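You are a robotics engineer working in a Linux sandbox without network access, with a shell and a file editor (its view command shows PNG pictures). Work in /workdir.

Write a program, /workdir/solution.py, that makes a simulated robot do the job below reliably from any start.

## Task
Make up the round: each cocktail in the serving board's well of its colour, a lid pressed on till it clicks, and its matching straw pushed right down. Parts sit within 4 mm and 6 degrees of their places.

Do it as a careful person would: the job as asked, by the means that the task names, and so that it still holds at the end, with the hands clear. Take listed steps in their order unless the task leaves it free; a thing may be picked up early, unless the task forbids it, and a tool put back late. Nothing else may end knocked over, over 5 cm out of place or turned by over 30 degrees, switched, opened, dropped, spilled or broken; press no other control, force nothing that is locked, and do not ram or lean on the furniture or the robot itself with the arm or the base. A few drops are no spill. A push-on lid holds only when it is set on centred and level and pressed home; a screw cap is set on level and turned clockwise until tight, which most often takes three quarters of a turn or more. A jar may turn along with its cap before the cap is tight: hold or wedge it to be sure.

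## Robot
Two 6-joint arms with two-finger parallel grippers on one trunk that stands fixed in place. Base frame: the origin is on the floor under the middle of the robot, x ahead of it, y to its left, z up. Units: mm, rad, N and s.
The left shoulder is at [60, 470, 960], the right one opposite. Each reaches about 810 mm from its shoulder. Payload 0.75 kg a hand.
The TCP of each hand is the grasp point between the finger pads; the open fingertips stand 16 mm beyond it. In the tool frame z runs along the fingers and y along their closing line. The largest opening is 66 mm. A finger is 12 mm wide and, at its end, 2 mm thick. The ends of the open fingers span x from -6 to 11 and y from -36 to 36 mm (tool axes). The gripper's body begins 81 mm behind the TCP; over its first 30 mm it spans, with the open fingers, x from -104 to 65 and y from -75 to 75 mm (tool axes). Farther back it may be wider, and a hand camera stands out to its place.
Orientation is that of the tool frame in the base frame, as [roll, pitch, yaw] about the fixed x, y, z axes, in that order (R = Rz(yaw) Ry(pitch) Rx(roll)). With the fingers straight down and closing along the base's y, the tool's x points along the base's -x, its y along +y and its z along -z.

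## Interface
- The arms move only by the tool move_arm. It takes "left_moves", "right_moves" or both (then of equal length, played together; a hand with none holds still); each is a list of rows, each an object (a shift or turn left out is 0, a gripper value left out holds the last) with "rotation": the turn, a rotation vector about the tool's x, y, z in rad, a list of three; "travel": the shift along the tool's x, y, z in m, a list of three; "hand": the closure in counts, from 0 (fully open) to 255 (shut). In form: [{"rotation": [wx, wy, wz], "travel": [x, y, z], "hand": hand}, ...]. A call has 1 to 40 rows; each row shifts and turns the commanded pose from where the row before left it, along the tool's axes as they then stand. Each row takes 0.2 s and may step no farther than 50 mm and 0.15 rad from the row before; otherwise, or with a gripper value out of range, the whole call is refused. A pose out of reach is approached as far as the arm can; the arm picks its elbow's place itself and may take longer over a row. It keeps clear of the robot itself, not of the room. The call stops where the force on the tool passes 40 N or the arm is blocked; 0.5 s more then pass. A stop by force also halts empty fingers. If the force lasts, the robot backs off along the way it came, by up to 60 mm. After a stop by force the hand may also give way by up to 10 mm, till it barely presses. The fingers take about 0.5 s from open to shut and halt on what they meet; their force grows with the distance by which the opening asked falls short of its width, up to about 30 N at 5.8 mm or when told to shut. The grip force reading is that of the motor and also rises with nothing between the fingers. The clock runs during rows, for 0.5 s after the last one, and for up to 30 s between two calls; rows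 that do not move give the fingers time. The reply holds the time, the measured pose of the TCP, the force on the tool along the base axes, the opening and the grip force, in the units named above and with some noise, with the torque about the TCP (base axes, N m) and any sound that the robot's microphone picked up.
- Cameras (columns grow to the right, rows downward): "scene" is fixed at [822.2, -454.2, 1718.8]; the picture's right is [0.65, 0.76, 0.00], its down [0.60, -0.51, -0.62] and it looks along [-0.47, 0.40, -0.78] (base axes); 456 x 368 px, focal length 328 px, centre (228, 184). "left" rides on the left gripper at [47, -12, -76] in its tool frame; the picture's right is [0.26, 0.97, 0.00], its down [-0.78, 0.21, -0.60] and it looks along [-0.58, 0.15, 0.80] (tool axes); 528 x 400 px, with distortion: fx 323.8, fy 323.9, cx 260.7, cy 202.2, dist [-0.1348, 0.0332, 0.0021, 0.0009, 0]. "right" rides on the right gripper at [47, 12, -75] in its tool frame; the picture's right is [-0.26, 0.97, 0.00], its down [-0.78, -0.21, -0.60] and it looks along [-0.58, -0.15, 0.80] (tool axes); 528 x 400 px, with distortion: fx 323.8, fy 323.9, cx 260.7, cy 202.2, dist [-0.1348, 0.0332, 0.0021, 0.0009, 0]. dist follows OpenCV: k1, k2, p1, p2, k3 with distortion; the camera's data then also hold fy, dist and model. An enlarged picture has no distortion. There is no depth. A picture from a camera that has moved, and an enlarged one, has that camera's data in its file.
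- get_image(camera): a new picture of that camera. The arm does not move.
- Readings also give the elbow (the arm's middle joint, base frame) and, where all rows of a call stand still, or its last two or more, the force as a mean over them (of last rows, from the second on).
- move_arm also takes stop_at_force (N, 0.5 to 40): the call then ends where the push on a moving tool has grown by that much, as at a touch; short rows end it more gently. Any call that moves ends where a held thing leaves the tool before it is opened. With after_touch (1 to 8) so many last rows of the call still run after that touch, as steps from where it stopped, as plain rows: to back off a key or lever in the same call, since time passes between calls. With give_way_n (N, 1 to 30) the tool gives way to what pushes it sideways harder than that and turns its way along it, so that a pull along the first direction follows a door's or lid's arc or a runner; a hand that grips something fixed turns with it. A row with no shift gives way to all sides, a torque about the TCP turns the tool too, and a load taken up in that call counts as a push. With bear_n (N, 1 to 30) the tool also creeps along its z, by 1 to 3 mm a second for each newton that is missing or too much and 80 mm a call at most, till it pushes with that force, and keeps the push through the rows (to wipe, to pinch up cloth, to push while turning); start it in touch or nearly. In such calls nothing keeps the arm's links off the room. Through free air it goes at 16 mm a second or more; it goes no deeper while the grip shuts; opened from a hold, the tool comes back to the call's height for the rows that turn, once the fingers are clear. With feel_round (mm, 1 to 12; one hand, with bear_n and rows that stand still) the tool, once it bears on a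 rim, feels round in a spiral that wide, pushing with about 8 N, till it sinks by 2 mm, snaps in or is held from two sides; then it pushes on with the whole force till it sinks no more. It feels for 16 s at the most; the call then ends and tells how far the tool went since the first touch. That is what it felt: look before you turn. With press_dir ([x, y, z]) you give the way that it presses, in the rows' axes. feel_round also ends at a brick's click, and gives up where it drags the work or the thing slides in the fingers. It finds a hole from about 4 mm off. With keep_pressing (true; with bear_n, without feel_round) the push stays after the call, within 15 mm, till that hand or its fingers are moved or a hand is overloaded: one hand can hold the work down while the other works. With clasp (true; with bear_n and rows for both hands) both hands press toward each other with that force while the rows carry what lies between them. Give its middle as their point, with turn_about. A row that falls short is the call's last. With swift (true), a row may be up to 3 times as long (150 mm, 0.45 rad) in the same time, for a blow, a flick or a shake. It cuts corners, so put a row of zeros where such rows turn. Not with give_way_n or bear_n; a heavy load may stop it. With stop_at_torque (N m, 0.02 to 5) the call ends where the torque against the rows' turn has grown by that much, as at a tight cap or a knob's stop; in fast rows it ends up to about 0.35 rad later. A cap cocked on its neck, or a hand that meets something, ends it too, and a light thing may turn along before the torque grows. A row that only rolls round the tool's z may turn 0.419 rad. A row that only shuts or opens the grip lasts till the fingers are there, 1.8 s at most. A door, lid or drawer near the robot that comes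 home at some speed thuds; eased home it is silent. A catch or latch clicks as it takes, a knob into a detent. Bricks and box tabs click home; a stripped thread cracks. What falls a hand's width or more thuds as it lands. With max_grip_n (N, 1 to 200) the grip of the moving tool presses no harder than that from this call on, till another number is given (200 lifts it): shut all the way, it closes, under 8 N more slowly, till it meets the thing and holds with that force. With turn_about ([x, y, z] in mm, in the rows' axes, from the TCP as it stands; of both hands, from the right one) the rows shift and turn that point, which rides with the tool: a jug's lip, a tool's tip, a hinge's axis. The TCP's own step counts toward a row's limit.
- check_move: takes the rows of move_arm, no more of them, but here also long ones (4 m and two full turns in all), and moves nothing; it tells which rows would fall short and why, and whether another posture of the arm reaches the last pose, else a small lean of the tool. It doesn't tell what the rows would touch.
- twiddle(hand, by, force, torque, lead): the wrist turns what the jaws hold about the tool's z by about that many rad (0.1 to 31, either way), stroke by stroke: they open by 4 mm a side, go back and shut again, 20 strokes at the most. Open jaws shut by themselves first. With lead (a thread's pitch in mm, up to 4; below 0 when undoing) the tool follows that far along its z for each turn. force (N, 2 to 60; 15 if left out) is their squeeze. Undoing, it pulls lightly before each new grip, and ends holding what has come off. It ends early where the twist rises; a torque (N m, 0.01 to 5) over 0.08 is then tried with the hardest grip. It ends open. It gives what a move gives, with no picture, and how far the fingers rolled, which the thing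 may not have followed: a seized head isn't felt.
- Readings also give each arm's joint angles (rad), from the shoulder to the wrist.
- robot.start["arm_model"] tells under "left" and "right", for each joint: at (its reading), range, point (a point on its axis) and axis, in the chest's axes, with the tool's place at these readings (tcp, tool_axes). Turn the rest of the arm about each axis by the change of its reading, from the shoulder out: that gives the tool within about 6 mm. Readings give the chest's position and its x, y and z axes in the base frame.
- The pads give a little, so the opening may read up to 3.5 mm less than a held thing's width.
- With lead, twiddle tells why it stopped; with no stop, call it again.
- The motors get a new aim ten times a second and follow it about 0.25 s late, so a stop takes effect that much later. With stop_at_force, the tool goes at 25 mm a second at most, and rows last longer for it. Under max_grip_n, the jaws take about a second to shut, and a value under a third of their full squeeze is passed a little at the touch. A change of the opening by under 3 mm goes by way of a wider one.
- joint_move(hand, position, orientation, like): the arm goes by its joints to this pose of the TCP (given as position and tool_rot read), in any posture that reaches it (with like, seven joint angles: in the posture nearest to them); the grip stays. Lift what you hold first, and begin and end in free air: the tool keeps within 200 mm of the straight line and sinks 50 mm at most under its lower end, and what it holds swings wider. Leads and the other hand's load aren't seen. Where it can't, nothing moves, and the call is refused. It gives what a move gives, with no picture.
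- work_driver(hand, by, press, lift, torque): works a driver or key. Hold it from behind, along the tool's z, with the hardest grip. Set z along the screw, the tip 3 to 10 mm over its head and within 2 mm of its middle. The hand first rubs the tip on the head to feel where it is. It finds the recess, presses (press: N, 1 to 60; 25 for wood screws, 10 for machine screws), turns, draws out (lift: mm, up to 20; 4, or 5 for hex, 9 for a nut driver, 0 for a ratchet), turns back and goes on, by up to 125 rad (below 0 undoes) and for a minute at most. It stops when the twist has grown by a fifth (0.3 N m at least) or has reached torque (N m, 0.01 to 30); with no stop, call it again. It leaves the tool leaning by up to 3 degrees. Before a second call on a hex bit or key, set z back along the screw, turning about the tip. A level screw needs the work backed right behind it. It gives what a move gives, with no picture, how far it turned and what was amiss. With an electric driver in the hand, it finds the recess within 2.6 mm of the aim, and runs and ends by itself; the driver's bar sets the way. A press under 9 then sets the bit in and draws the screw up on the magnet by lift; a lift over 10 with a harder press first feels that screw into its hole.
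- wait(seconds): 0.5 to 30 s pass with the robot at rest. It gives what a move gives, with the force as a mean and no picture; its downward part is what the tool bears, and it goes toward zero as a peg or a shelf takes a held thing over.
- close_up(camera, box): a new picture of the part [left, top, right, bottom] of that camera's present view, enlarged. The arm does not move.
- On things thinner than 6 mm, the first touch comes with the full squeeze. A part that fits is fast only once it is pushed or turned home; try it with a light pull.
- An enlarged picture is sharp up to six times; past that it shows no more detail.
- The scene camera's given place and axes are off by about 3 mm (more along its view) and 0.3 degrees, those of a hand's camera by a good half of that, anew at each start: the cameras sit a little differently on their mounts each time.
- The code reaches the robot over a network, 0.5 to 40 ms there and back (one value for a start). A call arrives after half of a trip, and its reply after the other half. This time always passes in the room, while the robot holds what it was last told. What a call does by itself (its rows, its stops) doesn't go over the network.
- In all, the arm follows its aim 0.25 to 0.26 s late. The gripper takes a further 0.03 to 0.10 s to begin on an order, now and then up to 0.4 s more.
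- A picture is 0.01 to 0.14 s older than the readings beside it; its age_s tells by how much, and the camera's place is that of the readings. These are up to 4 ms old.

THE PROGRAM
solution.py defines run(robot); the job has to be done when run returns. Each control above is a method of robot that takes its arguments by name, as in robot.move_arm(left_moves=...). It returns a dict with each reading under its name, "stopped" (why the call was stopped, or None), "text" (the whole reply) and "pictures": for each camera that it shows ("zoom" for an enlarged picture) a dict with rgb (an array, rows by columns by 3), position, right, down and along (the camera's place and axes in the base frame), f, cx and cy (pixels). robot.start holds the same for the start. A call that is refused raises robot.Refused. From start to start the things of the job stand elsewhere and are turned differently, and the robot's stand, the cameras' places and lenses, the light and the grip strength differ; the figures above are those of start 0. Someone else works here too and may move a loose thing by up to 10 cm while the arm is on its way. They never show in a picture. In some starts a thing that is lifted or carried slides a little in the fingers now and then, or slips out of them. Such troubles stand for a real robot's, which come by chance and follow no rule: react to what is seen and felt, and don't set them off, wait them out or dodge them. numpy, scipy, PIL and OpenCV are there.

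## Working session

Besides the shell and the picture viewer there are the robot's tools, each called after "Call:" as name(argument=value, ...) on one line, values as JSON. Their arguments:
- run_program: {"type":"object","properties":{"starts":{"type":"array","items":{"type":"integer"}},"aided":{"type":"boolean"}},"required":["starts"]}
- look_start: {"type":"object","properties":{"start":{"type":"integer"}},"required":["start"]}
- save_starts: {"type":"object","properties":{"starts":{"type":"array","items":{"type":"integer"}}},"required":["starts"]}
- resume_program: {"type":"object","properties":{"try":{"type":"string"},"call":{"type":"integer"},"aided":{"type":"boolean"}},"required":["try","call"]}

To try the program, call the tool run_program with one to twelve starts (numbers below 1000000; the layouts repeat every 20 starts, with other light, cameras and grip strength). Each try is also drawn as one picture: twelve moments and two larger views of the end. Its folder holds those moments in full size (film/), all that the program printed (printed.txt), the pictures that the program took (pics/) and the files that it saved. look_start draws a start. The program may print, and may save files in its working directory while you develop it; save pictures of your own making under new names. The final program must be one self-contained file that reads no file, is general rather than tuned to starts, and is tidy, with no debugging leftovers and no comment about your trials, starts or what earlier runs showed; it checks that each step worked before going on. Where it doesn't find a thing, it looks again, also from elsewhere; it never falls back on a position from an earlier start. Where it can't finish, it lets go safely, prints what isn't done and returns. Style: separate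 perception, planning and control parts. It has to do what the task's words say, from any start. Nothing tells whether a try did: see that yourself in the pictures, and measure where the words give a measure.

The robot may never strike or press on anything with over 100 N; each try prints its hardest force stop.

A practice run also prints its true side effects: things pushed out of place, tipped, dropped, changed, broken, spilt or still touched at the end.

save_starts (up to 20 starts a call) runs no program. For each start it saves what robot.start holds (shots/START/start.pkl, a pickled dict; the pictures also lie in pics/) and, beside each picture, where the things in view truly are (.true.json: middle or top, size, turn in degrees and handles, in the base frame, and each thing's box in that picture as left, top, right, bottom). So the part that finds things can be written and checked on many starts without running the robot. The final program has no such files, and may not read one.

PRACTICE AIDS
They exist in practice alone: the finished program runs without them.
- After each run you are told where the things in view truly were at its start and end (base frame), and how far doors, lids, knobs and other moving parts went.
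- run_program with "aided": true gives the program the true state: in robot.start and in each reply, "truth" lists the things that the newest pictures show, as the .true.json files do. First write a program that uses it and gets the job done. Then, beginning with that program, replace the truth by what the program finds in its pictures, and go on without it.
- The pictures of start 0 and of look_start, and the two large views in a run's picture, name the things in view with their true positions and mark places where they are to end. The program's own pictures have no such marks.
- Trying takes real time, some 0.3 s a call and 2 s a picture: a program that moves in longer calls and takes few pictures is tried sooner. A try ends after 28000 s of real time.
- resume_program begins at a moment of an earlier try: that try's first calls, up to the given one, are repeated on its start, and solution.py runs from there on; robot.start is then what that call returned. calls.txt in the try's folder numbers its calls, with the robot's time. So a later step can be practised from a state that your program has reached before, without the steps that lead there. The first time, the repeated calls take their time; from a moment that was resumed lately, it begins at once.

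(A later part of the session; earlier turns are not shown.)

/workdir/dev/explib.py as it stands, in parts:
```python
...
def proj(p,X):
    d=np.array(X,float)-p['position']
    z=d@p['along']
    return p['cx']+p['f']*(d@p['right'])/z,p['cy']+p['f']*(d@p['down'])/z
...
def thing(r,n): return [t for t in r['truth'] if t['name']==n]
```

View /workdir/view/a.png

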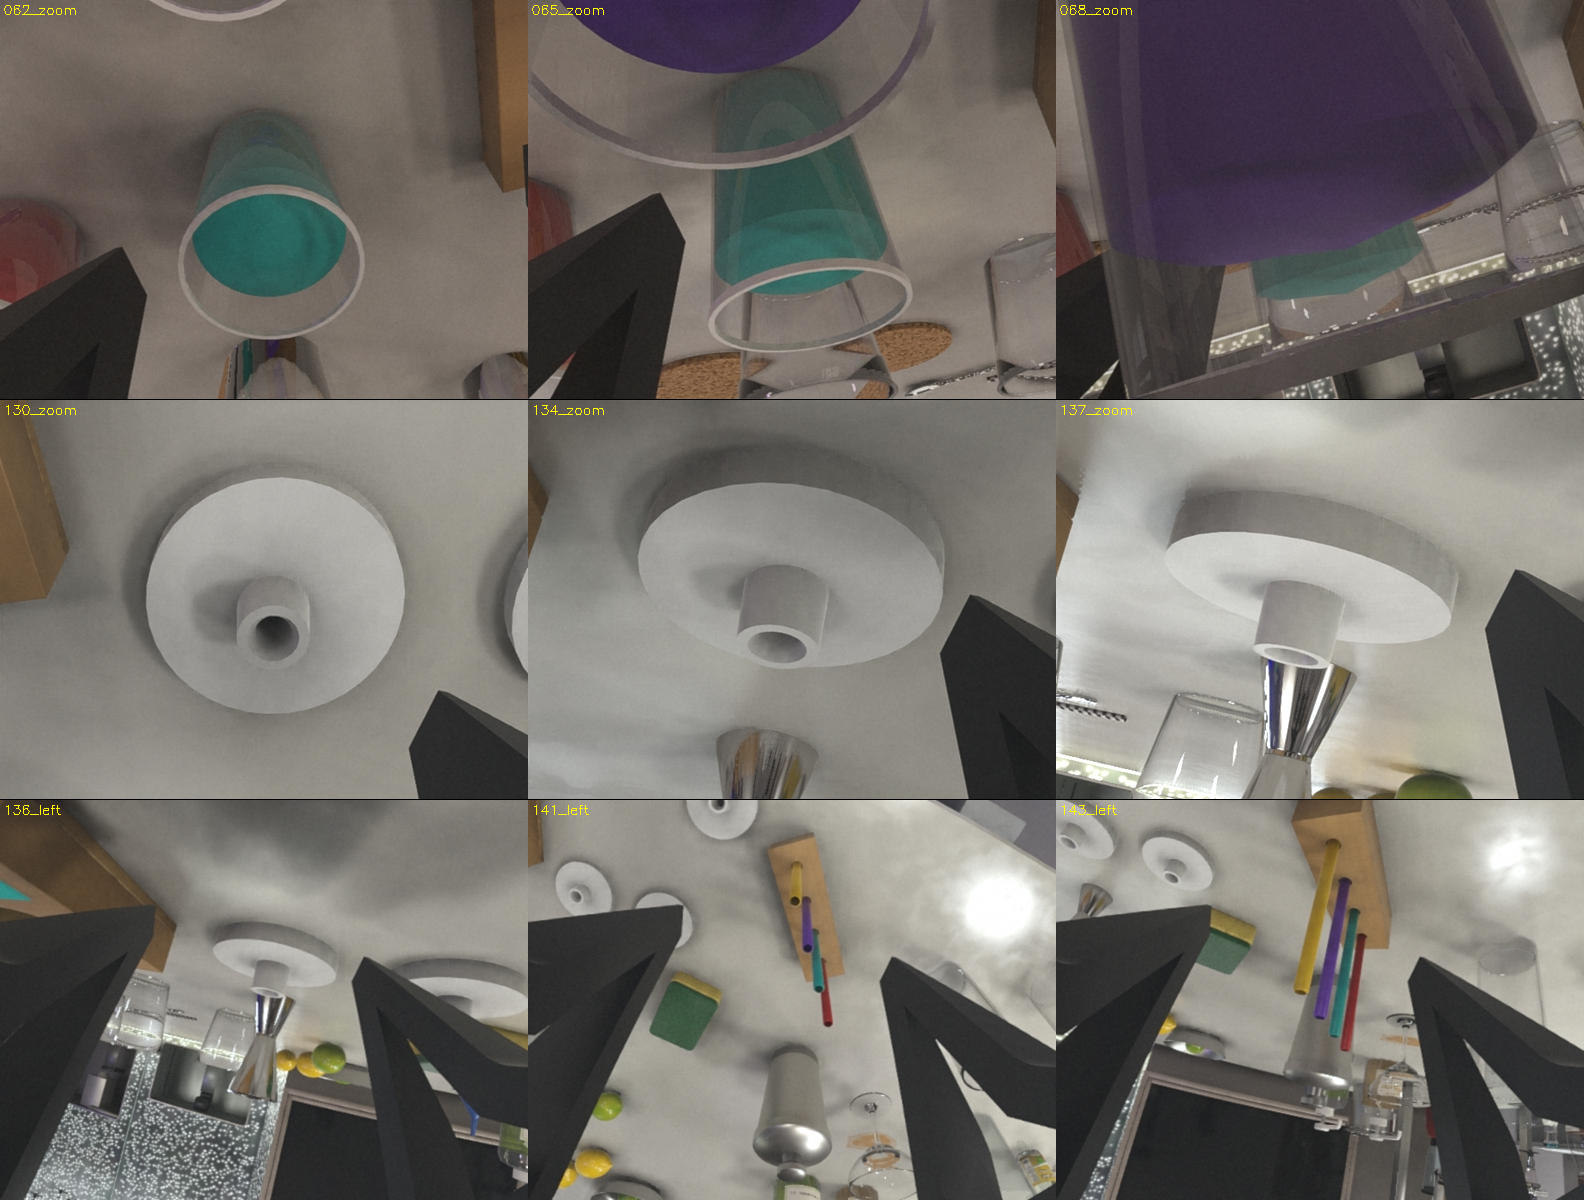

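```bash
cd /workdir; mkdir -p src; cat > src/a_head.py <<'E'
"""Make up a round of cocktails: cups into their wells, lids pressed on, straws pushed down.

The file has four parts: geometry, perception, planning and control; the job at the end
ties them together. Lengths are in mm, angles in rad, all in the base frame.
"""
import math

import cv2
import numpy as np
from scipy.spatial.transform import Rotation

# ======================================================================================
# Geometry
# ======================================================================================

UP = np.array([0.0, 0.0, 1.0])
DEG = math.pi / 180
SIDES = ("left", "right")

TABLE_Z = 850.0
BOARD_SIZE = (344.0, 100.0, 28.0)
WELL_PITCH, WELL_OFFSET, WELL_RADIUS, WELL_FLOOR = 86.0, 11.0, 25.5, 6.0
LABEL_SIZE, LABEL_OFFSET = (64.0, 22.0), -34.5
CUP_HEIGHT, CUP_RIM_RADIUS, CUP_FOOT_RADIUS = 78.0, 30.0, 22.0
DRINK_LEVEL, DRINK_RADII = 60.0, (20.5, 26.0)
LID_RADIUS, LID_SKIRT, LID_HEIGHT, SPOUT_RADIUS, SPOUT_MOUTH = 34.0, 10.0, 24.0, 9.0, 6.3
STRAW_LENGTH, STRAW_RADIUS = 140.0, 4.0
STAND_SIZE, STAND_PITCH, STAND_FLOOR = (144.0, 44.0, 40.0), 34.0, 6.0


def unit(v):
    v = np.asarray(v, float)
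    return v / np.maximum(np.linalg.norm(v, axis=-1, keepdims=True), 1e-12)


def norm(v):
    return float(np.linalg.norm(v))


def rotation(vector):
    return cv2.Rodrigues(np.asarray(vector, float))[0]


def rotation_vector(matrix):
    return Rotation.from_matrix(matrix).as_rotvec()


def turn_between(a, b):
    """The rotation vector of the shortest turn that takes direction a to direction b."""
    cross = np.cross(unit(a), unit(b))
    return unit(cross) * math.atan2(norm(cross), float(unit(a) @ unit(b)))


def heading(angle):
    return np.array([math.cos(angle), math.sin(angle), 0.0])


def bearing(v):
    return math.atan2(v[1], v[0])


def flat(v):
    return np.asarray(v, float) * [1, 1, 0]


class Pose:
    """A rigid placement: where a frame's origin is and how its axes lie."""

    def __init__(self, pos, rot=None):
        self.pos = np.array(pos, float)
        self.rot = np.eye(3) if rot is None else np.array(rot, float)

    def __matmul__(self, other):
        return Pose(self.apply(other.pos), self.rot @ other.rot)

    def apply(self, points):
        return np.asarray(points, float) @ self.rot.T + self.pos

    def local(self, points):
        return (np.asarray(points, float) - self.pos) @ self.rot

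    def inverse(self):
        return Pose(-self.rot.T @ self.pos, self.rot.T)

    def moved(self, shift=(0, 0, 0), turn=(0, 0, 0), about=None):
        """This pose turned about a point (its own origin by default), then shifted."""
        about = self.pos if about is None else np.asarray(about, float)
        spin = rotation(turn)
        return Pose(about + spin @ (self.pos - about) + shift, spin @ self.rot)

    def step_to(self, other):
        """The shift and the turn, as six numbers, that take this pose to the other."""
        return np.r_[other.pos - self.pos, rotation_vector(other.rot @ self.rot.T)]

    @property
    def axis(self):
        return self.rot[:, 2]

    @property
    def lean(self):
        return math.acos(min(1.0, max(-1.0, self.rot[2, 2])))


E
cat > src/b_vision.py <<'E'
# ======================================================================================
# Perception: pictures, shapes and the fitting of one to the other
# ======================================================================================

# Lab chroma (a, b) of the four drinks, their labels and straws, and of the wood.
CHROMA = {"purple": (30.0, -36.0), "red": (42.0, 20.0), "yellow": (4.0, 48.0), "teal": (-28.0, -2.0)}
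WOOD = (10.0, 24.0)
COLOURS = tuple(CHROMA)


class Mount:
    """Anything whose pose a fit may adjust; turns are taken about its pivot."""

    def __init__(self, pose, pivot=(0, 0, 0)):
        self.pose = pose
        self.pivot = np.array(pivot, float)

    @property
    def middle(self):
        return self.pose.apply(self.pivot)


class View:
    """A picture whose camera rides on a mount (a hand, or the scene camera's bracket)."""

    def __init__(self, picture, mount, read_pose):
        axes = np.column_stack([picture[k] for k in ("right", "down", "along")])
        camera = Pose(picture["position"], Rotation.from_matrix(axes).as_matrix())
        self.mount = mount
        self.offset = read_pose.inverse() @ camera
        self.focal = np.array([picture["f"], picture.get("fy", picture["f"])], float)
        self.centre = np.array([picture["cx"], picture["cy"]], float)
        self.dist = picture.get("dist")
        self.rgb = np.ascontiguousarray(picture["rgb"])
        self.size = np.array(self.rgb.shape[1::-1], float)
        self.lab = cv2.cvtColor(self.rgb.astype(np.float32) / 255, cv2.COLOR_RGB2LAB)
        self._slopes = {}
        self._tints = {}

    @property
    def camera(self):
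        return self.mount.pose @ self.offset

    def project(self, points):
        """Pixels of base-frame points; those behind or far beside the camera land far outside."""
        local = self.camera.local(points)
        plane = local[..., :2] / np.maximum(local[..., 2:], 1e-3)
        wild = (np.abs(plane).max(-1) > 1.6) | (local[..., 2] < 15)
        plane = np.where(wild[..., None], 1.6, plane)
        if self.dist is not None:
            k1, k2, p1, p2, k3 = self.dist
            x, y = plane[..., 0], plane[..., 1]
            r2 = x * x + y * y
            gain = 1 + r2 * (k1 + r2 * (k2 + r2 * k3))
            plane = np.stack([x * gain + 2 * p1 * x * y + p2 * (r2 + 2 * x * x),
                              y * gain + p1 * (r2 + 2 * y * y) + 2 * p2 * x * y], -1)
        return np.where(wild[..., None], -1e4, plane * self.focal + self.centre)

    def shows(self, pixels, margin=2.0):
        return np.all((pixels > margin) & (pixels < self.size - margin), -1)

    def scale(self, point):
        """Pixels per millimetre at a point."""
        return self.focal[0] / np.maximum(self.camera.local(point)[..., 2], 15.0)

    def sample(self, image, pixels):
        """Bilinear samples of an image of this view, for pixels of shape (n, m, 2)."""
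        return cv2.remap(image, (pixels - 0.5).astype(np.float32), None, cv2.INTER_LINEAR,
                         borderMode=cv2.BORDER_CONSTANT)

    def slopes(self, blur):
        """The picture's Lab gradients across and down, as the height of a sharp step."""
        if blur not in self._slopes:
            soft = cv2.GaussianBlur(self.lab, (0, 0), blur)
            gain = 2.5 * math.hypot(blur, 0.9) / 8
            self._slopes[blur] = [cv2.Sobel(soft, -1, *d, scale=gain) for d in ((1, 0), (0, 1))]
        return self._slopes[blur]

    def tint(self, colour):
        """How surely each pixel has one of the drinks' colours, or that of wood: 0 to 1."""
        if colour not in self._tints:
            soft = cv2.GaussianBlur(self.lab, (0, 0), 0.7)
            light, chroma = soft[..., 0], soft[..., 1] + 1j * soft[..., 2]
            wanted = complex(*CHROMA.get(colour, WOOD))
            off = np.abs(np.angle(chroma / wanted)) / DEG
            vivid = np.abs(chroma) / (light + 16)
            wide, least = {"purple": (24, 0.30), "red": (24, 0.30), "teal": (45, 0.13),
                           "yellow": (12, 0.33), "wood": (16, 0.24)}[colour]
            sure = np.clip((wide - off) / 6 + 0.5, 0, 1) * np.clip((vivid / least - 1) * 3 + 0.5, 0, 1)
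            self._tints[colour] = (sure * (light > 7)).astype(np.float32)
        return self._tints[colour]


class Edges:
    """Sample points along a shape's edges.

    contrast: the change of Lab colour expected on crossing toward `inward` (zeros: any change);
    band: half the width of a line that has an edge on either side (0: a single edge).
    """

    FIELDS = ("points", "along", "inward", "contrast", "band")

    def __init__(self, points, along, inward, contrast=(0, 0, 0), band=0.0):
        self.points = np.asarray(points, float)
        self.along, self.inward, self.contrast = (
            np.broadcast_to(np.asarray(v, float), self.points.shape) for v in (along, inward, contrast))
        self.band = np.broadcast_to(np.asarray(band, float), len(self.points))

    def __len__(self):
        return len(self.points)

    def pick(self, keep):
        return Edges(*(getattr(self, f)[keep] for f in self.FIELDS))

    def placed(self, pose):
        return Edges(pose.apply(self.points), self.along @ pose.rot.T, self.inward @ pose.rot.T,
                     self.contrast, self.band)

    @classmethod
    def join(cls, parts):
        return cls(*(np.concatenate([getattr(p, f) for p in parts]) for f in cls.FIELDS))


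def toward(chroma, background=(0.0, 0.0)):
    return unit([0.0, chroma[0] - background[0], chroma[1] - background[1]])


def ring(radius, z, count, centre=(0, 0), middle=0.0, spread=math.pi, **look):
    """Edge samples on a level circle, or on its arc within `spread` of the bearing `middle`."""
    angle = middle + spread * ((np.arange(count) + 0.5) * 2 / count - 1)
    out = np.column_stack([np.cos(angle), np.sin(angle), np.zeros(count)])
    return Edges(out * radius + [centre[0], centre[1], z], np.cross(UP, out), -out, **look)


def segment(a, b, count, inward, **look):
    a, b = np.asarray(a, float), np.asarray(b, float)
    share = (np.arange(count)[:, None] + 0.5) / count
    return Edges(a + share * (b - a), unit(b - a), inward, **look)


def rectangle(centre, size, z, spacing, **look):
    corners = [np.array([centre[0] + sx * size[0] / 2, centre[1] + sy * size[1] / 2, z])
               for sx, sy in ((-1, -1), (1, -1), (1, 1), (-1, 1))]
    return Edges.join([segment(a, b, max(2, round(norm(b - a) / spacing)), np.cross(UP, unit(b - a)), **look)
                       for a, b in zip(corners, corners[1:] + corners[:1])])


def flanks(eye, radii, heights, count, **look):
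    """The two outlines that an upright cone shows to an eye."""
    slope = (radii[1] - radii[0]) / (heights[1] - heights[0])
    at_eye = radii[0] + slope * (eye[2] - heights[0])
    swing = math.acos(np.clip(at_eye / max(norm(eye[:2]), 1e-6), -1, 1))
    outs = [heading(bearing(eye) + side * swing) for side in (-1, 1)]
    return Edges.join([segment(out * radii[0] + UP * heights[0], out * radii[1] + UP * heights[1],
                               count, -out, **look) for out in outs])


def cone_hides(points, eye, radii, heights):
    """Which points an upright cone hides from an eye; all in the cone's own frame."""
    ray = eye - points
    climb = np.where(np.abs(ray[:, 2]) < 1e-6, 1e-6, ray[:, 2])
    ends = np.sort((np.array(heights)[:, None] - points[:, 2]) / climb, 0)
    first, last = np.maximum(ends[0], 0), np.minimum(ends[1], 1)
    nearest = -(points[:, :2] * ray[:, :2]).sum(1) / np.maximum((ray[:, :2] ** 2).sum(1), 1e-9)
    hidden = np.zeros(len(points), bool)
    for share in (np.clip(nearest, first, last), first, last):
        at = points + share[:, None] * ray
        hidden |= np.hypot(at[:, 0], at[:, 1]) < np.interp(at[:, 2], heights, radii)
    return hidden & (first < last)


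def box_hides(points, eye, size):
    ray = eye - points
    ray = np.where(np.abs(ray) < 1e-6, 1e-6, ray)
    low = (np.array([-size[0] / 2, -size[1] / 2, 0]) + 0.3 - points) / ray
    high = (np.array([size[0] / 2, size[1] / 2, size[2]]) - 0.3 - points) / ray
    return np.maximum(np.minimum(low, high).max(1), 0) < np.minimum(np.maximum(low, high).min(1), 1)


def balls_hide(points, eye, balls):
    """Which points are hidden by balls, given as rows of x, y, z and radius."""
    ray = eye - points
    to_ball = balls[None, :, :3] - points[:, None]
    share = np.clip(np.einsum("nbk,nk->nb", to_ball, ray) / (ray ** 2).sum(1)[:, None], 0, 1)
    miss = np.linalg.norm(to_ball - share[..., None] * ray[:, None], axis=-1)
    return (miss < balls[:, 3]).any(1)


class Thing(Mount):
    """A thing of the job. Its origin is in the middle of its foot and its z runs up through it."""

    cones = ()
    block = None

    def __init__(self, pose, colour=None):
        super().__init__(pose)
        self.colour = colour

    def __str__(self):
        return " ".join(filter(None, (self.colour, type(self).__name__.lower())))

    def outline(self, eye):
        """The edges that an eye may see; both in the thing's own frame."""
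        raise NotImplementedError

    def hides(self, points, eye, margin):
        points, eye = self.pose.local(points), self.pose.local(eye)
        hidden = box_hides(points, eye, self.block) if self.block else np.zeros(len(points), bool)
        for radii, heights in self.cones:
            hidden |= cone_hides(points, eye, np.add(radii, margin), np.add(heights, (-margin, margin)))
        return hidden


class Board(Thing):
    """The serving board: x runs along its row of wells, the labels lie on its -y side."""

    block = BOARD_SIZE
    SLOTS = (np.arange(4) - 1.5) * WELL_PITCH

    def __init__(self, pose, order):
        super().__init__(pose)
        self.order = tuple(order)
        top = BOARD_SIZE[2]
        parts = [rectangle((0, 0), BOARD_SIZE, top, 12.0, contrast=toward(WOOD))]
        for x, colour in zip(self.SLOTS, self.order):
            parts.append(rectangle((x, LABEL_OFFSET), LABEL_SIZE, top, 6.0,
                                   contrast=toward(CHROMA[colour], WOOD)))
            parts.append(ring(WELL_RADIUS, top, 24, (x, WELL_OFFSET)))
        self.edges = Edges.join(parts)

    def outline(self, eye):
        outer = np.abs(np.abs(self.edges.points[:, :2]) - np.array(BOARD_SIZE[:2]) / 2).min(1) < 0.1
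        facing = ((eye - self.edges.points) * self.edges.inward).sum(1) < 0
        contrast = np.where((outer & facing)[:, None], [1.0, 0, 0], self.edges.contrast)
        return Edges(self.edges.points, self.edges.along, self.edges.inward, contrast)

    def well(self, colour):
        """The middle of a well's floor."""
        return self.pose.apply([self.SLOTS[self.order.index(colour)], WELL_OFFSET, WELL_FLOOR])


class Stand(Thing):
    """The straws' stand: x runs along its row of holes."""

    block = STAND_SIZE
    SLOTS = (np.arange(4) - 1.5) * STAND_PITCH

    def outline(self, eye):
        top = rectangle((0, 0), STAND_SIZE, STAND_SIZE[2], 6.0, contrast=toward(WOOD))
        foot = rectangle((0, 0), STAND_SIZE, 0.0, 6.0, contrast=toward(WOOD))
        facing = ((eye - top.points) * top.inward).sum(1) < 0
        top.contrast = np.where(facing[:, None], 0.0, top.contrast)
        foot.inward = np.broadcast_to(UP, foot.points.shape)
        return Edges.join([top, foot.pick(facing)])


class Cup(Thing):
    cones = (((CUP_FOOT_RADIUS - 1.5, DRINK_RADII[1]), (2.0, DRINK_LEVEL)),)

    def outline(self, eye):
        look = {"contrast": toward(CHROMA[self.colour])}
        near = bearing(eye)
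        foot = ring(DRINK_RADII[0], 2.0, 12, middle=near, spread=1.1, **look)
        foot.inward = foot.inward + UP
        return Edges.join([
            ring(CUP_RIM_RADIUS - 1, CUP_HEIGHT - 1, 72, band=1.15),
            ring(DRINK_RADII[1], DRINK_LEVEL, 16, middle=near + math.pi, spread=1.3, **look),
            flanks(eye, DRINK_RADII, (2.0, DRINK_LEVEL), 14, **look), foot])


class Lid(Thing):
    cones = (((LID_RADIUS,) * 2, (0.0, LID_SKIRT)), ((SPOUT_RADIUS,) * 2, (LID_SKIRT, LID_HEIGHT)))

    def outline(self, eye):
        near = bearing(eye)
        return Edges.join([
            ring(LID_RADIUS, LID_SKIRT, 64),
            ring(LID_RADIUS, 0.0, 20, middle=near, spread=1.3),
            flanks(eye, (LID_RADIUS,) * 2, (1.0, LID_SKIRT - 1), 2),
            ring(SPOUT_RADIUS, LID_HEIGHT, 16),
            ring(SPOUT_MOUTH, LID_HEIGHT, 16, contrast=(-1, 0, 0)),
            ring(SPOUT_RADIUS, LID_SKIRT, 8, middle=near, spread=1.3),
            flanks(eye, (SPOUT_RADIUS,) * 2, (LID_SKIRT + 1, LID_HEIGHT - 1), 4)])


class Straw(Thing):
    cones = (((STRAW_RADIUS,) * 2, (0.0, STRAW_LENGTH)),)

    def outline(self, eye):
        look = {"contrast": toward(CHROMA[self.colour])}
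        near = bearing(eye)
        foot = ring(STRAW_RADIUS, 0.0, 7, middle=near + math.pi * (eye[2] < 0), spread=1.0, **look)
        top = ring(STRAW_RADIUS, STRAW_LENGTH, 7, middle=near + math.pi * (eye[2] > STRAW_LENGTH),
                   spread=1.0, **look)
        foot.inward, top.inward = np.broadcast_to(UP, (7, 3)), np.broadcast_to(-UP, (7, 3))
        return Edges.join([flanks(eye, (STRAW_RADIUS,) * 2, (2.0, STRAW_LENGTH - 2), 36, **look), foot, top])


class Sight:
    """The edges of one thing that one view should show, and their search in the picture."""

    def __init__(self, view, thing, blockers, balls):
        self.view, self.thing = view, thing
        eye = view.camera.pos
        edges = thing.outline(thing.pose.local(eye)).placed(thing.pose)
        edges = edges.pick(view.shows(view.project(edges.points), 3))
        hidden = thing.hides(edges.points, eye, -0.5)
        for other in blockers:
            if other is not thing:
                hidden |= other.hides(edges.points, eye, 1.0)
        if len(balls):
            hidden |= balls_hide(edges.points, eye, balls)
        self.edges = edges.pick(~hidden)
        self.pixels = view.project(self.edges.points)
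        self.tangent = unit(view.project(self.edges.points + 0.05 * self.edges.along) - self.pixels)
        normal = self.tangent[:, ::-1] * [1, -1]
        inward = view.project(self.edges.points + 0.05 * self.edges.inward) - self.pixels
        self.normal = normal * np.where((normal * inward).sum(1) < 0, -1, 1)[:, None]
        self.band = self.edges.band * view.scale(self.edges.points)

    def strength(self, pixels, blur):
        """How strong an edge of the expected kind there is at pixels (samples, tries, 2)."""
        across, down = self.view.slopes(blur)
        known = self.edges.contrast.any(1)[:, None]

        def step(at):
            gx, gy = self.view.sample(across, at), self.view.sample(down, at)
            change = gx * self.normal[:, None, :1] + gy * self.normal[:, None, 1:]
            along = gx * self.tangent[:, None, :1] + gy * self.tangent[:, None, 1:]
            weights = np.array([1.0, 0.6, 0.6])
            height = np.where(known, (change * self.edges.contrast[:, None]).sum(-1),
                              np.linalg.norm(change * weights, axis=-1))
            return np.maximum(height - 0.6 * np.linalg.norm(along * weights, axis=-1), 0)

        if not self.band.any():
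            return step(pixels)
        apart = np.where(self.band > 0, np.maximum(self.band, 1.1 * blur + 0.3), 0)
        apart = (self.normal * apart[:, None])[:, None]
        return np.sqrt(step(pixels - apart) * step(pixels + apart))

    def measure(self, reach):
        """For each sample, how far along its normal the edge lies, and how clear that edge is."""
        blur = 0.8 if reach < 5 else 1.3
        offsets = np.arange(-reach - 0.5, reach + 0.6, 0.5)
        line = self.pixels[:, None] + offsets[None, :, None] * self.normal[:, None]
        profile = sum(self.strength(line + k * self.tangent[:, None], blur) for k in (-1.2, 0, 1.2)) / 3
        before, at, after = profile[:, :-2], profile[:, 1:-1], profile[:, 2:]
        clarity = np.where((at > before) & (at >= after), at ** 2 / (at ** 2 + 3.0 ** 2), 0)
        best = (clarity * at ** 0.3 * np.exp(-0.5 * (offsets[1:-1] / (0.6 * reach)) ** 2)).argmax(1)
        index = np.arange(len(best)), best
        bend = np.minimum(before[index] - 2 * at[index] + after[index], -1e-6)
        between = np.clip(0.5 * (before[index] - after[index]) / bend, -1, 1)
        return offsets[1:-1][best] + 0.5 * between, clarity[index]

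    def gradient(self, mount):
        """How the samples move along their normals as the thing, or the view's mount, moves."""
        pull = np.column_stack([((self.view.project(self.edges.points + 0.01 * e) - self.pixels)
                                 * self.normal).sum(1) / 0.01 for e in np.eye(3)])
        rows = np.hstack([pull, np.cross(self.edges.points - mount.middle, pull)])
        return rows if mount is self.thing else -rows


def slack(shift=0.0, rise=None, lean=0.0, spin=None):
    """Standard deviations of a pose: level shift, height, lean and turn about the vertical."""
    rise, spin = shift if rise is None else rise, lean if spin is None else spin
    return np.maximum([shift, shift, rise, lean, lean, spin], [1e-3] * 3 + [1e-6] * 3)


class Fit:
    """Adjusts the poses of things and cameras until the things' edges lie on those pictured."""

    def __init__(self, views, things, free, blockers=(), balls=lambda view: ()):
        self.views, self.things, self.free = list(views), list(things), dict(free)
        self.blockers = self.things + [b for b in blockers if b not in self.things]
        self.balls = balls
        self.prior = {mount: mount.pose for mount in self.free}
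        self.spread = {}

    def sights(self, views=None, things=None):
        sights = [Sight(view, thing, self.blockers, self.balls(view))
                  for view in views or self.views for thing in things or self.things]
        return [s for s in sights if len(s.edges)]

    def undo(self):
        for mount, pose in self.prior.items():
            mount.pose = pose

    def refine(self, reaches=(7, 5, 4, 3, 2, 2)):
        mounts = list(self.free)
        stiffness = np.concatenate([self.free[m] for m in mounts]) ** -2.0
        for reach in reaches:
            rows, misses, weights = [np.zeros((0, len(stiffness)))], [np.zeros(0)], [np.zeros(0)]
            for sight in self.sights():
                miss, clarity = sight.measure(reach)
                rows.append(np.hstack([sight.gradient(m) if m in (sight.thing, sight.view.mount)
                                       else np.zeros((len(miss), 6)) for m in mounts]))
                misses.append(miss)
                weights.append(clarity / (0.7 ** 2 + (0.25 * sight.view.scale(sight.edges.points)) ** 2))
            rows, misses, weights = np.vstack(rows), np.concatenate(misses), np.concatenate(weights)
            drift = np.concatenate([
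                np.r_[m.middle - self.prior[m].apply(m.pivot), self.prior[m].step_to(m.pose)[3:]] for m in mounts])
            step = np.zeros(len(stiffness))
            for width in np.array([1.0, 0.5, 0.3, 0.3]) * reach:
                trust = weights / (1 + ((misses - rows @ step) / width) ** 2) ** 2
                normal = (rows.T * trust) @ rows + np.diag(stiffness)
                step = np.linalg.solve(normal, (rows.T * trust) @ misses - stiffness * drift)
            for mount, change in zip(mounts, step.reshape(-1, 6)):
                mount.pose = mount.pose.moved(change[:3], change[3:], mount.middle)
        self.spread = dict(zip(mounts, np.sqrt(np.diag(np.linalg.inv(normal))).reshape(-1, 6)))
        return self

    def match(self, things=None, views=None):
        """The share of the expected edge samples that the pictures bear out, and their number."""
        found = [np.zeros(0)]
        for sight in self.sights(views, things):
            miss, clarity = sight.measure(3)
            allowed = 1.0 + 0.2 * np.minimum(sight.view.scale(sight.edges.points), 5)
            found.append((np.abs(miss) < allowed) & (clarity > 0.3))
        found = np.concatenate(found)
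        return (float(found.mean()) if len(found) else 0.0), len(found)

    def best_shift(self, view, things, radius):
        """The shift in the picture, within a radius, that best lays the things' edges on it."""
        stride = 1.5 if radius <= 24 else 3.0
        line = np.arange(-(radius // stride), radius // stride + 1) * stride
        shifts = np.stack(np.meshgrid(line, line), -1).reshape(-1, 2)
        shifts = shifts[np.linalg.norm(shifts, axis=1) <= radius]
        score, count = np.zeros(len(shifts)), 0
        for sight in self.sights([view], things):
            strength = sight.strength(sight.pixels[:, None] + shifts[None], 1.3 if stride < 2 else 2.0)
            score += (strength / (strength + 5.0)).sum(0)
            count += len(strength)
        score *= 1 - 0.15 * (np.linalg.norm(shifts, axis=1) / radius) ** 2
        return shifts[score.argmax()], score.max() / max(count, 20)

    def aim(self, view, radius, rolls=(0.0,)):
        """Coarse search: swings the view's mount until the things are roughly in place."""
        start, camera, tries = view.mount.pose, view.camera, []
        for roll in rolls:
            rolled = view.mount.pose = start.moved(turn=camera.axis * roll, about=camera.pos)
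            shift, score = self.best_shift(view, None, radius)
            swing = view.camera.rot @ [shift[1], -shift[0], 0] / view.focal[0]
            tries.append((score, rolled.moved(turn=swing, about=camera.pos)))
        view.mount.pose = max(tries, key=lambda t: t[0])[1]
        return self


E
cat > dev/build.sh <<'E'
#!/bin/bash
cd /workdir; cat src/[a-z]_*.py > dev/sol.py
E
chmod +x dev/build.sh; dev/build.sh
cat > dev/util.py <<'E'
import sys,pickle,json;sys.path.insert(0,'/workdir/dev')
from sol import *
np.set_printoptions(precision=1,suppress=True,linewidth=220)
def rd(r,s): return Pose(r[s+'_position'],Rotation.from_euler('xyz',r[s+'_tool_rot']).as_matrix())
def draw(fit,view,k=2,things=None):
    im=cv2.resize(view.rgb,None,fx=k,fy=k,interpolation=cv2.INTER_CUBIC)
    for s in fit.sights([view],things):
        m,c=s.measure(3)
        for p,a,b in zip(s.pixels,m,c):
            cv2.circle(im,tuple(int(v*16) for v in p*k-.5),int(16*max(1,k*.6)),(0,255,0) if abs(a)<1.2 and b>.3 else (255,0,255),-1,cv2.LINE_AA,4)
    return im
def mont(ims,n,f='view/a.png'):
    H=max(i.shape[0] for i in ims); W=max(i.shape[1] for i in ims)
    o=np.zeros((H*((len(ims)+n-1)//n),W*n,3),np.uint8)
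    for k,i in enumerate(ims): o[k//n*H:k//n*H+i.shape[0],k%n*W:k%n*W+i.shape[1]]=i
    cv2.imwrite('/workdir/'+f,o[...,::-1])
def true_things(T):
    out=[]
    for t in T:
        n=t['name']
        if 'size' not in t: continue
        p=Pose(np.array(t['centre'])-[0,0,t['size'][2]/2],rotation([0,0,t['yaw']*DEG]))
        if n=='serving board': out.append(Board(p,('teal','yellow','red','purple')))
        elif n=='straw stand': out.append(Stand(p))
        elif n=='cup lid': out.append(Lid(p))
        elif n.endswith('cocktail'): out.append(Cup(p,n.split()[0]))
        elif n.endswith(' straw'): out.append(Straw(p,n.split()[0]))
    return out
def finger_balls(pose,gap=66):
    b=[]
    for s in(-1,1):
        for z in np.arange(12,-85,-6.):
            t=3+(16-z)*.14
            for x in (-1,1): b.append([2.5+x*(4+(16-z)*.06),s*(gap/2+t*.9),z,t+2])
    b=np.array(b);b[:,:3]=pose.apply(b[:,:3]);return b
E
cat > dev/cal.py <<'E'
from util import *
import time
L=pickle.load(open('runs/005_start0/log.pkl','rb'))
things=true_things(L['start']['truth'])
out=[];ims=[]
for e in L['log']:
    if e['kind']!='pic' or e['tag'] not in('cal','hys','roll'):continue
    s=e['side'];read=rd(e['last'],s);m=Mount(read);v=View(e['r']['pictures'][s],m,read)
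    t=time.time()
    f=Fit([v],things[:1],{m:slack(10,lean=5*DEG)},things,lambda v:finger_balls(v.mount.pose))
    f.aim(v,45,np.arange(-6,7,2)*DEG).refine((12,9,7,5,4,3,2,2))
    d=read.step_to(m.pose);q=np.array(e['last'][s+'_joint angles'])[[0,1,3,4,5,6]]
    print(s[0],e['tag'],np.round(f.match(),2),'d',d[:3],'tool',d[:3]@read.rot,'rot',d[3:]/DEG,'tool',d[3:]@read.rot/DEG,'sd',f.spread[m][:3].max().round(1),'q',np.round(q/DEG))
    out.append(dict(side=s,read=read,true=m.pose,q=q,match=f.match(),tag=e['tag'],spread=f.spread[m]));ims.append(draw(f,v,1))
pickle.dump(out,open('dev/cal0.pkl','wb'))
mont(ims[:27:3],3)
E
python3 dev/cal.py
```

```text
r cal [  1. 152.] d [-5.1  1.3 -1.4] tool [2.7 4.5 1.4] rot [ 0.2 -2.2 -0.4] tool [ 1.4 -1.7  0.4] sd 1.1 q [ 44.  49.  14.   0. 118.  -0.]
r cal [  1. 154.] d [-3.4  1.1 -1.2] tool [2.  3.2 0.7] rot [ 0.2 -1.5 -0.4] tool [ 1.  -1.2  0.1] sd 0.7 q [44. 14. 80.  0. 70. -1.]
r cal [  0.9 184. ] d [-2.8  0.8 -0.8] tool [ 1.5  2.5 -0.1] rot [ 0.4 -1.2 -0.3] tool [ 0.7 -1.1 -0.1] sd 0.5 q [ 47.   4. 105.   1.  39.  -1.]
r cal [  0.9 226. ] d [-2.6  0.7 -1. ] tool [ 1.6  2.4 -0. ] rot [ 0.4 -1.1 -0.2] tool [ 0.6 -1.1 -0.2] sd 0.4 q [ 49.   1. 115.   1.  23.  -1.]
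r cal [  1. 204.] d [-2.6  0.6 -1.1] tool [1.6 2.5 0.1] rot [ 0.5 -1.1 -0.2] tool [ 0.5 -1.1 -0.2] sd 0.4 q [ 53.  12. 101.   1.  25.  -1.]
r cal [  1. 173.] d [-3.4  0.8 -1.4] tool [1.8 3.2 0.8] rot [ 0.4 -1.4 -0.3] tool [ 0.9 -1.2 -0. ] sd 0.5 q [53. 29. 59.  0. 70. -0.]
r cal [  1. 167.] d [-2.5  0.8 -1.1] tool [1.3 2.5 0.3] rot [ 0.5 -1.1 -0.3] tool [ 0.6 -1.  -0.2] sd 0.5 q [56. 24. 85.  0. 30. -0.]
r cal [  1. 202.] d [-3.6  0.5 -0.2] tool [0.6 3.6 0. ] rot [ 0.3 -1.4 -0.4] tool [ 1.3 -0.7 -0. ] sd 0.8 q [ 42.  27.  56.   9.  83. -30.]
r cal [  1. 242.] d [-4.2  1.3 -2.2] tool [3.7 3.1 1.2] rot [ 0.3 -1.5 -0.3] tool [ 0.4 -1.5  0.2] sd 0.5 q [57. 27. 56. -8. 83. 29.]
r cal [  1. 205.] d [-5.3  2.  -2.5] tool [3.3 4.9 2. ] rot [ 0.2 -1.8 -0.5] tool [ 1.  -1.5  0.4] sd 1.2 q [ 50.  42.  14.  -3. 117.  11.]
r cal [  1. 194.] d [-4.7  1.3 -1.7] tool [3.3 3.9 0.4] rot [ 0.3 -1.4 -0.3] tool [ 0.7 -1.3  0.1] sd 0.9 q [55.  2. 91. -8. 65. 19.]
r cal [  1. 236.] d [-5.4  0.8 -2.5] tool [5.6 0.7 1.8] rot [ 0.2 -1.8 -0.3] tool [-0.2 -1.8  0.2] sd 0.6 q [ 53.  49.  16.  -4. 108.  51.]
r cal [  1. 207.] d [-3.5  1.1  0.1] tool [-0.5  3.7 -0.4] rot [ 0.2 -1.5 -0.3] tool [ 1.5 -0.4  0.3] sd 0.8 q [ 45.  42.  32.  -2. 100. -35.]
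r cal [  0.9 178. ] d [-2.4  0.9 -1. ] tool [1.5 2.3 0.2] rot [ 0.5 -1.2 -0.2] tool [ 0.5 -1.2 -0.1] sd 0.3 q [ 52.  16.  93. -10.  42.  16.]
r hys [  0.9 186. ] d [-2.6  1.  -1.3] tool [1.7 2.5 0.4] rot [ 0.5 -1.2 -0.1] tool [ 0.5 -1.2 -0. ] sd 0.3 q [ 54.  16.  93. -12.  43.  19.]
r hys [  0.9 176. ] d [-2.5  0.8 -1. ] tool [1.6 2.3 0.2] rot [ 0.5 -1.2 -0.2] tool [ 0.5 -1.2 -0. ] sd 0.3 q [ 52.  16.  93. -11.  43.  17.]
r hys [  1. 160.] d [-2.4  0.8 -0.8] tool [1.5 2.2 0. ] rot [ 0.4 -1.2 -0.2] tool [ 0.6 -1.2 -0. ] sd 0.3 q [50. 16. 93. -9. 42. 14.]
r hys [  0.9 177. ] d [-2.5  0.9 -0.9] tool [1.5 2.4 0.1] rot [ 0.4 -1.2 -0.2] tool [ 0.5 -1.2 -0.1] sd 0.3 q [ 52.  16.  93. -10.  42.  16.]
r hys [  1. 182.] d [-2.9  0.9 -0.9] tool [ 1.8  2.6 -0.1] rot [ 0.4 -1.3 -0.2] tool [ 0.6 -1.3 -0. ] sd 0.3 q [ 52.  18.  88. -10.  44.  15.]
r hys [  0.9 175. ] d [-2.4  0.8 -1.1] tool [1.6 2.2 0.3] rot [ 0.4 -1.2 -0.2] tool [ 0.5 -1.2 -0. ] sd 0.3 q [ 52.  16.  93. -10.  43.  16.]
r hys [  1. 182.] d [-2.9  1.  -0.7] tool [ 1.7  2.7 -0.2] rot [ 0.4 -1.3 -0.2] tool [ 0.6 -1.2 -0. ] sd 0.4 q [ 52.  14.  92. -10.  46.  16.]
r hys [  1. 182.] d [-2.6  1.1 -0.9] tool [1.5 2.6 0. ] rot [ 0.4 -1.2 -0.2] tool [ 0.5 -1.2 -0. ] sd 0.3 q [ 52.  15.  93. -10.  43.  16.]
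r roll [  0.9 215. ] d [-3.   0.7 -1. ] tool [ 2.3  2.3 -0.2] rot [ 0.4 -1.2 -0.2] tool [ 0.4 -1.3 -0.1] sd 0.3 q [ 52.  15.  93. -11.  42.  22.]
r roll [  1. 179.] d [-2.7  0.8 -1.2] tool [1.9 2.4 0.2] rot [ 0.5 -1.2 -0.2] tool [ 0.5 -1.2 -0.1] sd 0.3 q [ 52.  15.  93. -11.  42.  17.]
l cal [  1. 149.] d [-7.4 -2.1 -0.5] tool [ 3.9 -6.6  0.6] rot [-1.6 -1.4  0.8] tool [ 0.2 -2.2 -0.8] sd 1.4 q [ 43.  41.  30.   0. 110.  -0.]
l cal [  0.9 155. ] d [-5.  -2.2 -0.2] tool [ 2.1 -5.  -0.4] rot [-2.  -0.9  1.3] tool [ 0.5 -2.  -1.5] sd 0.9 q [43. 13. 83.  0. 69. -0.]
l cal [  1. 191.] d [-2.5 -0.8  1.3] tool [ 0.3 -2.4 -1.7] rot [-2.1 -0.3  1.7] tool [ 0.1 -1.7 -2.1] sd 0.6 q [ 46.   2. 107.   0.  38.  -0.]
l cal [  1. 228.] d [-1.4 -0.1  1.6] tool [-0.4 -1.1 -1.7] rot [-2.1 -0.1  1.8] tool [-0.2 -1.6 -2.2] sd 0.5 q [ 48.  -1. 117.   0.  22.  -0.]
l cal [  1. 211.] d [-1.1  0.3  1.8] tool [-0.5 -0.7 -1.9] rot [-2.1  0.   1.7] tool [-0.2 -1.6 -2.1] sd 0.4 q [ 52.  10. 105.   0.  24.  -0.]
l cal [  1. 180.] d [-5.  -1.8  0.5] tool [ 1.4 -5.  -1.1] rot [-2.  -0.4  1.2] tool [ 0.4 -1.8 -1.4] sd 0.5 q [52. 26. 64.  0. 68.  0.]
l cal [  0.9 173. ] d [-1.4 -0.2  1.9] tool [-0.8 -1.2 -1.9] rot [-2.   0.2  1.6] tool [-0.1 -1.5 -2.1] sd 0.5 q [55. 22. 89.  0. 28. -1.]
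l cal [  0.9 218. ] d [-4.9 -2.4  2.3] tool [-1.3 -5.5 -1.9] rot [-1.9 -0.7  1.2] tool [-0.4 -2.  -1.1] sd 0.8 q [ 41.  25.  61.   9.  81. -30.]
l cal [  1. 238.] d [-5.8 -1.9 -1.1] tool [ 4.5 -4.3 -0.3] rot [-2.  -0.2  0.8] tool [ 1.4 -1.  -1.3] sd 0.6 q [56. 24. 61. -9. 81. 30.]
l cal [  1. 199.] d [-7.9 -1.9  1.6] tool [ 4.9 -6.4 -2.1] rot [-2.1 -1.4  0.3] tool [ 0.8 -2.4 -0.4] sd 1.4 q [ 48.  40.  17.  -2. 118.   9.]
l cal [  1. 205.] d [-6.1 -2.4 -1.1] tool [ 3.4 -5.7 -0.2] rot [-2.  -0.2  1. ] tool [ 1.  -1.4 -1.5] sd 1.1 q [51.  1. 90. -6. 69. 13.]
l cal [  1. 253.] d [-5.6 -3.7  8.8] tool [ 4.7 -4.1 -9.1] rot [-3.3 -1.8  0.4] tool [ 3.2 -1.9 -0.6] sd 0.7 q [ 51.  47.  18.  -3. 110.  50.]
l cal [  1. 230.] d [-4.8 -2.   1.1] tool [-1.2 -5.  -1.4] rot [-1.8 -0.8  0.7] tool [-0.5 -1.9 -0.8] sd 0.9 q [ 44.  42.  30.  -1. 104. -37.]
l cal [  0.9 175. ] d [-3.4 -1.4  0.7] tool [ 1.1 -3.2 -1.4] rot [-2.1 -0.2  1.6] tool [ 0.5 -1.5 -2.1] sd 0.3 q [50. 14. 93. -7. 46. 12.]
l hys [  0.9 159. ] d [-3.4 -1.4  0.8] tool [ 1.  -3.3 -1.5] rot [-2.  -0.4  1.7] tool [ 0.3 -1.6 -2.1] sd 0.4 q [48. 14. 94. -6. 45.  9.]
l hys [  1. 173.] d [-3.3 -1.4  0.5] tool [ 1.1 -3.2 -1.2] rot [-2.1 -0.2  1.6] tool [ 0.5 -1.5 -2.1] sd 0.3 q [50. 14. 94. -7. 46. 12.]
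l hys [  1. 200.] d [-3.2 -1.4  0.5] tool [ 1.  -3.2 -1.2] rot [-2.1 -0.1  1.5] tool [ 0.6 -1.4 -2.1] sd 0.3 q [52. 13. 94. -9. 46. 14.]
l hys [  1. 176.] d [-3.1 -1.3  0.6] tool [ 1.  -3.  -1.3] rot [-2.1 -0.2  1.6] tool [ 0.5 -1.5 -2.1] sd 0.3 q [50. 13. 94. -8. 46. 12.]
l hys [  1. 173.] d [-3.9 -1.2  0.8] tool [ 1.4 -3.5 -1.7] rot [-2.1 -0.3  1.5] tool [ 0.5 -1.6 -2. ] sd 0.4 q [50. 16. 89. -7. 48. 11.]
l hys [  1. 170.] d [-3.2 -1.1  0.6] tool [ 1.2 -2.9 -1.4] rot [-2.1 -0.2  1.5] tool [ 0.6 -1.5 -2.1] sd 0.3 q [50. 14. 94. -7. 46. 12.]
l hys [  1. 174.] d [-3.9 -1.3  0.4] tool [ 1.6 -3.6 -1.4] rot [-2.1 -0.2  1.5] tool [ 0.5 -1.5 -2. ] sd 0.4 q [50. 12. 92. -7. 50. 12.]
l hys [  1. 181.] d [-3.7 -1.4  0.5] tool [ 1.3 -3.5 -1.4] rot [-2.1 -0.2  1.5] tool [ 0.5 -1.5 -2.1] sd 0.4 q [50. 12. 93. -7. 46. 12.]
l roll [  1. 176.] d [-3.4 -1.4  0.5] tool [ 0.8 -3.4 -1.3] rot [-2.1 -0.2  1.5] tool [ 0.3 -1.5 -2.1] sd 0.3 q [50. 12. 93. -8. 46.  7.]
l roll [  1. 180.] d [-3.6 -1.2  0.8] tool [ 1.3 -3.3 -1.7] rot [-2.1 -0.2  1.5] tool [ 0.5 -1.5 -2.1] sd 0.4 q [50. 12. 94. -7. 46. 12.]
```

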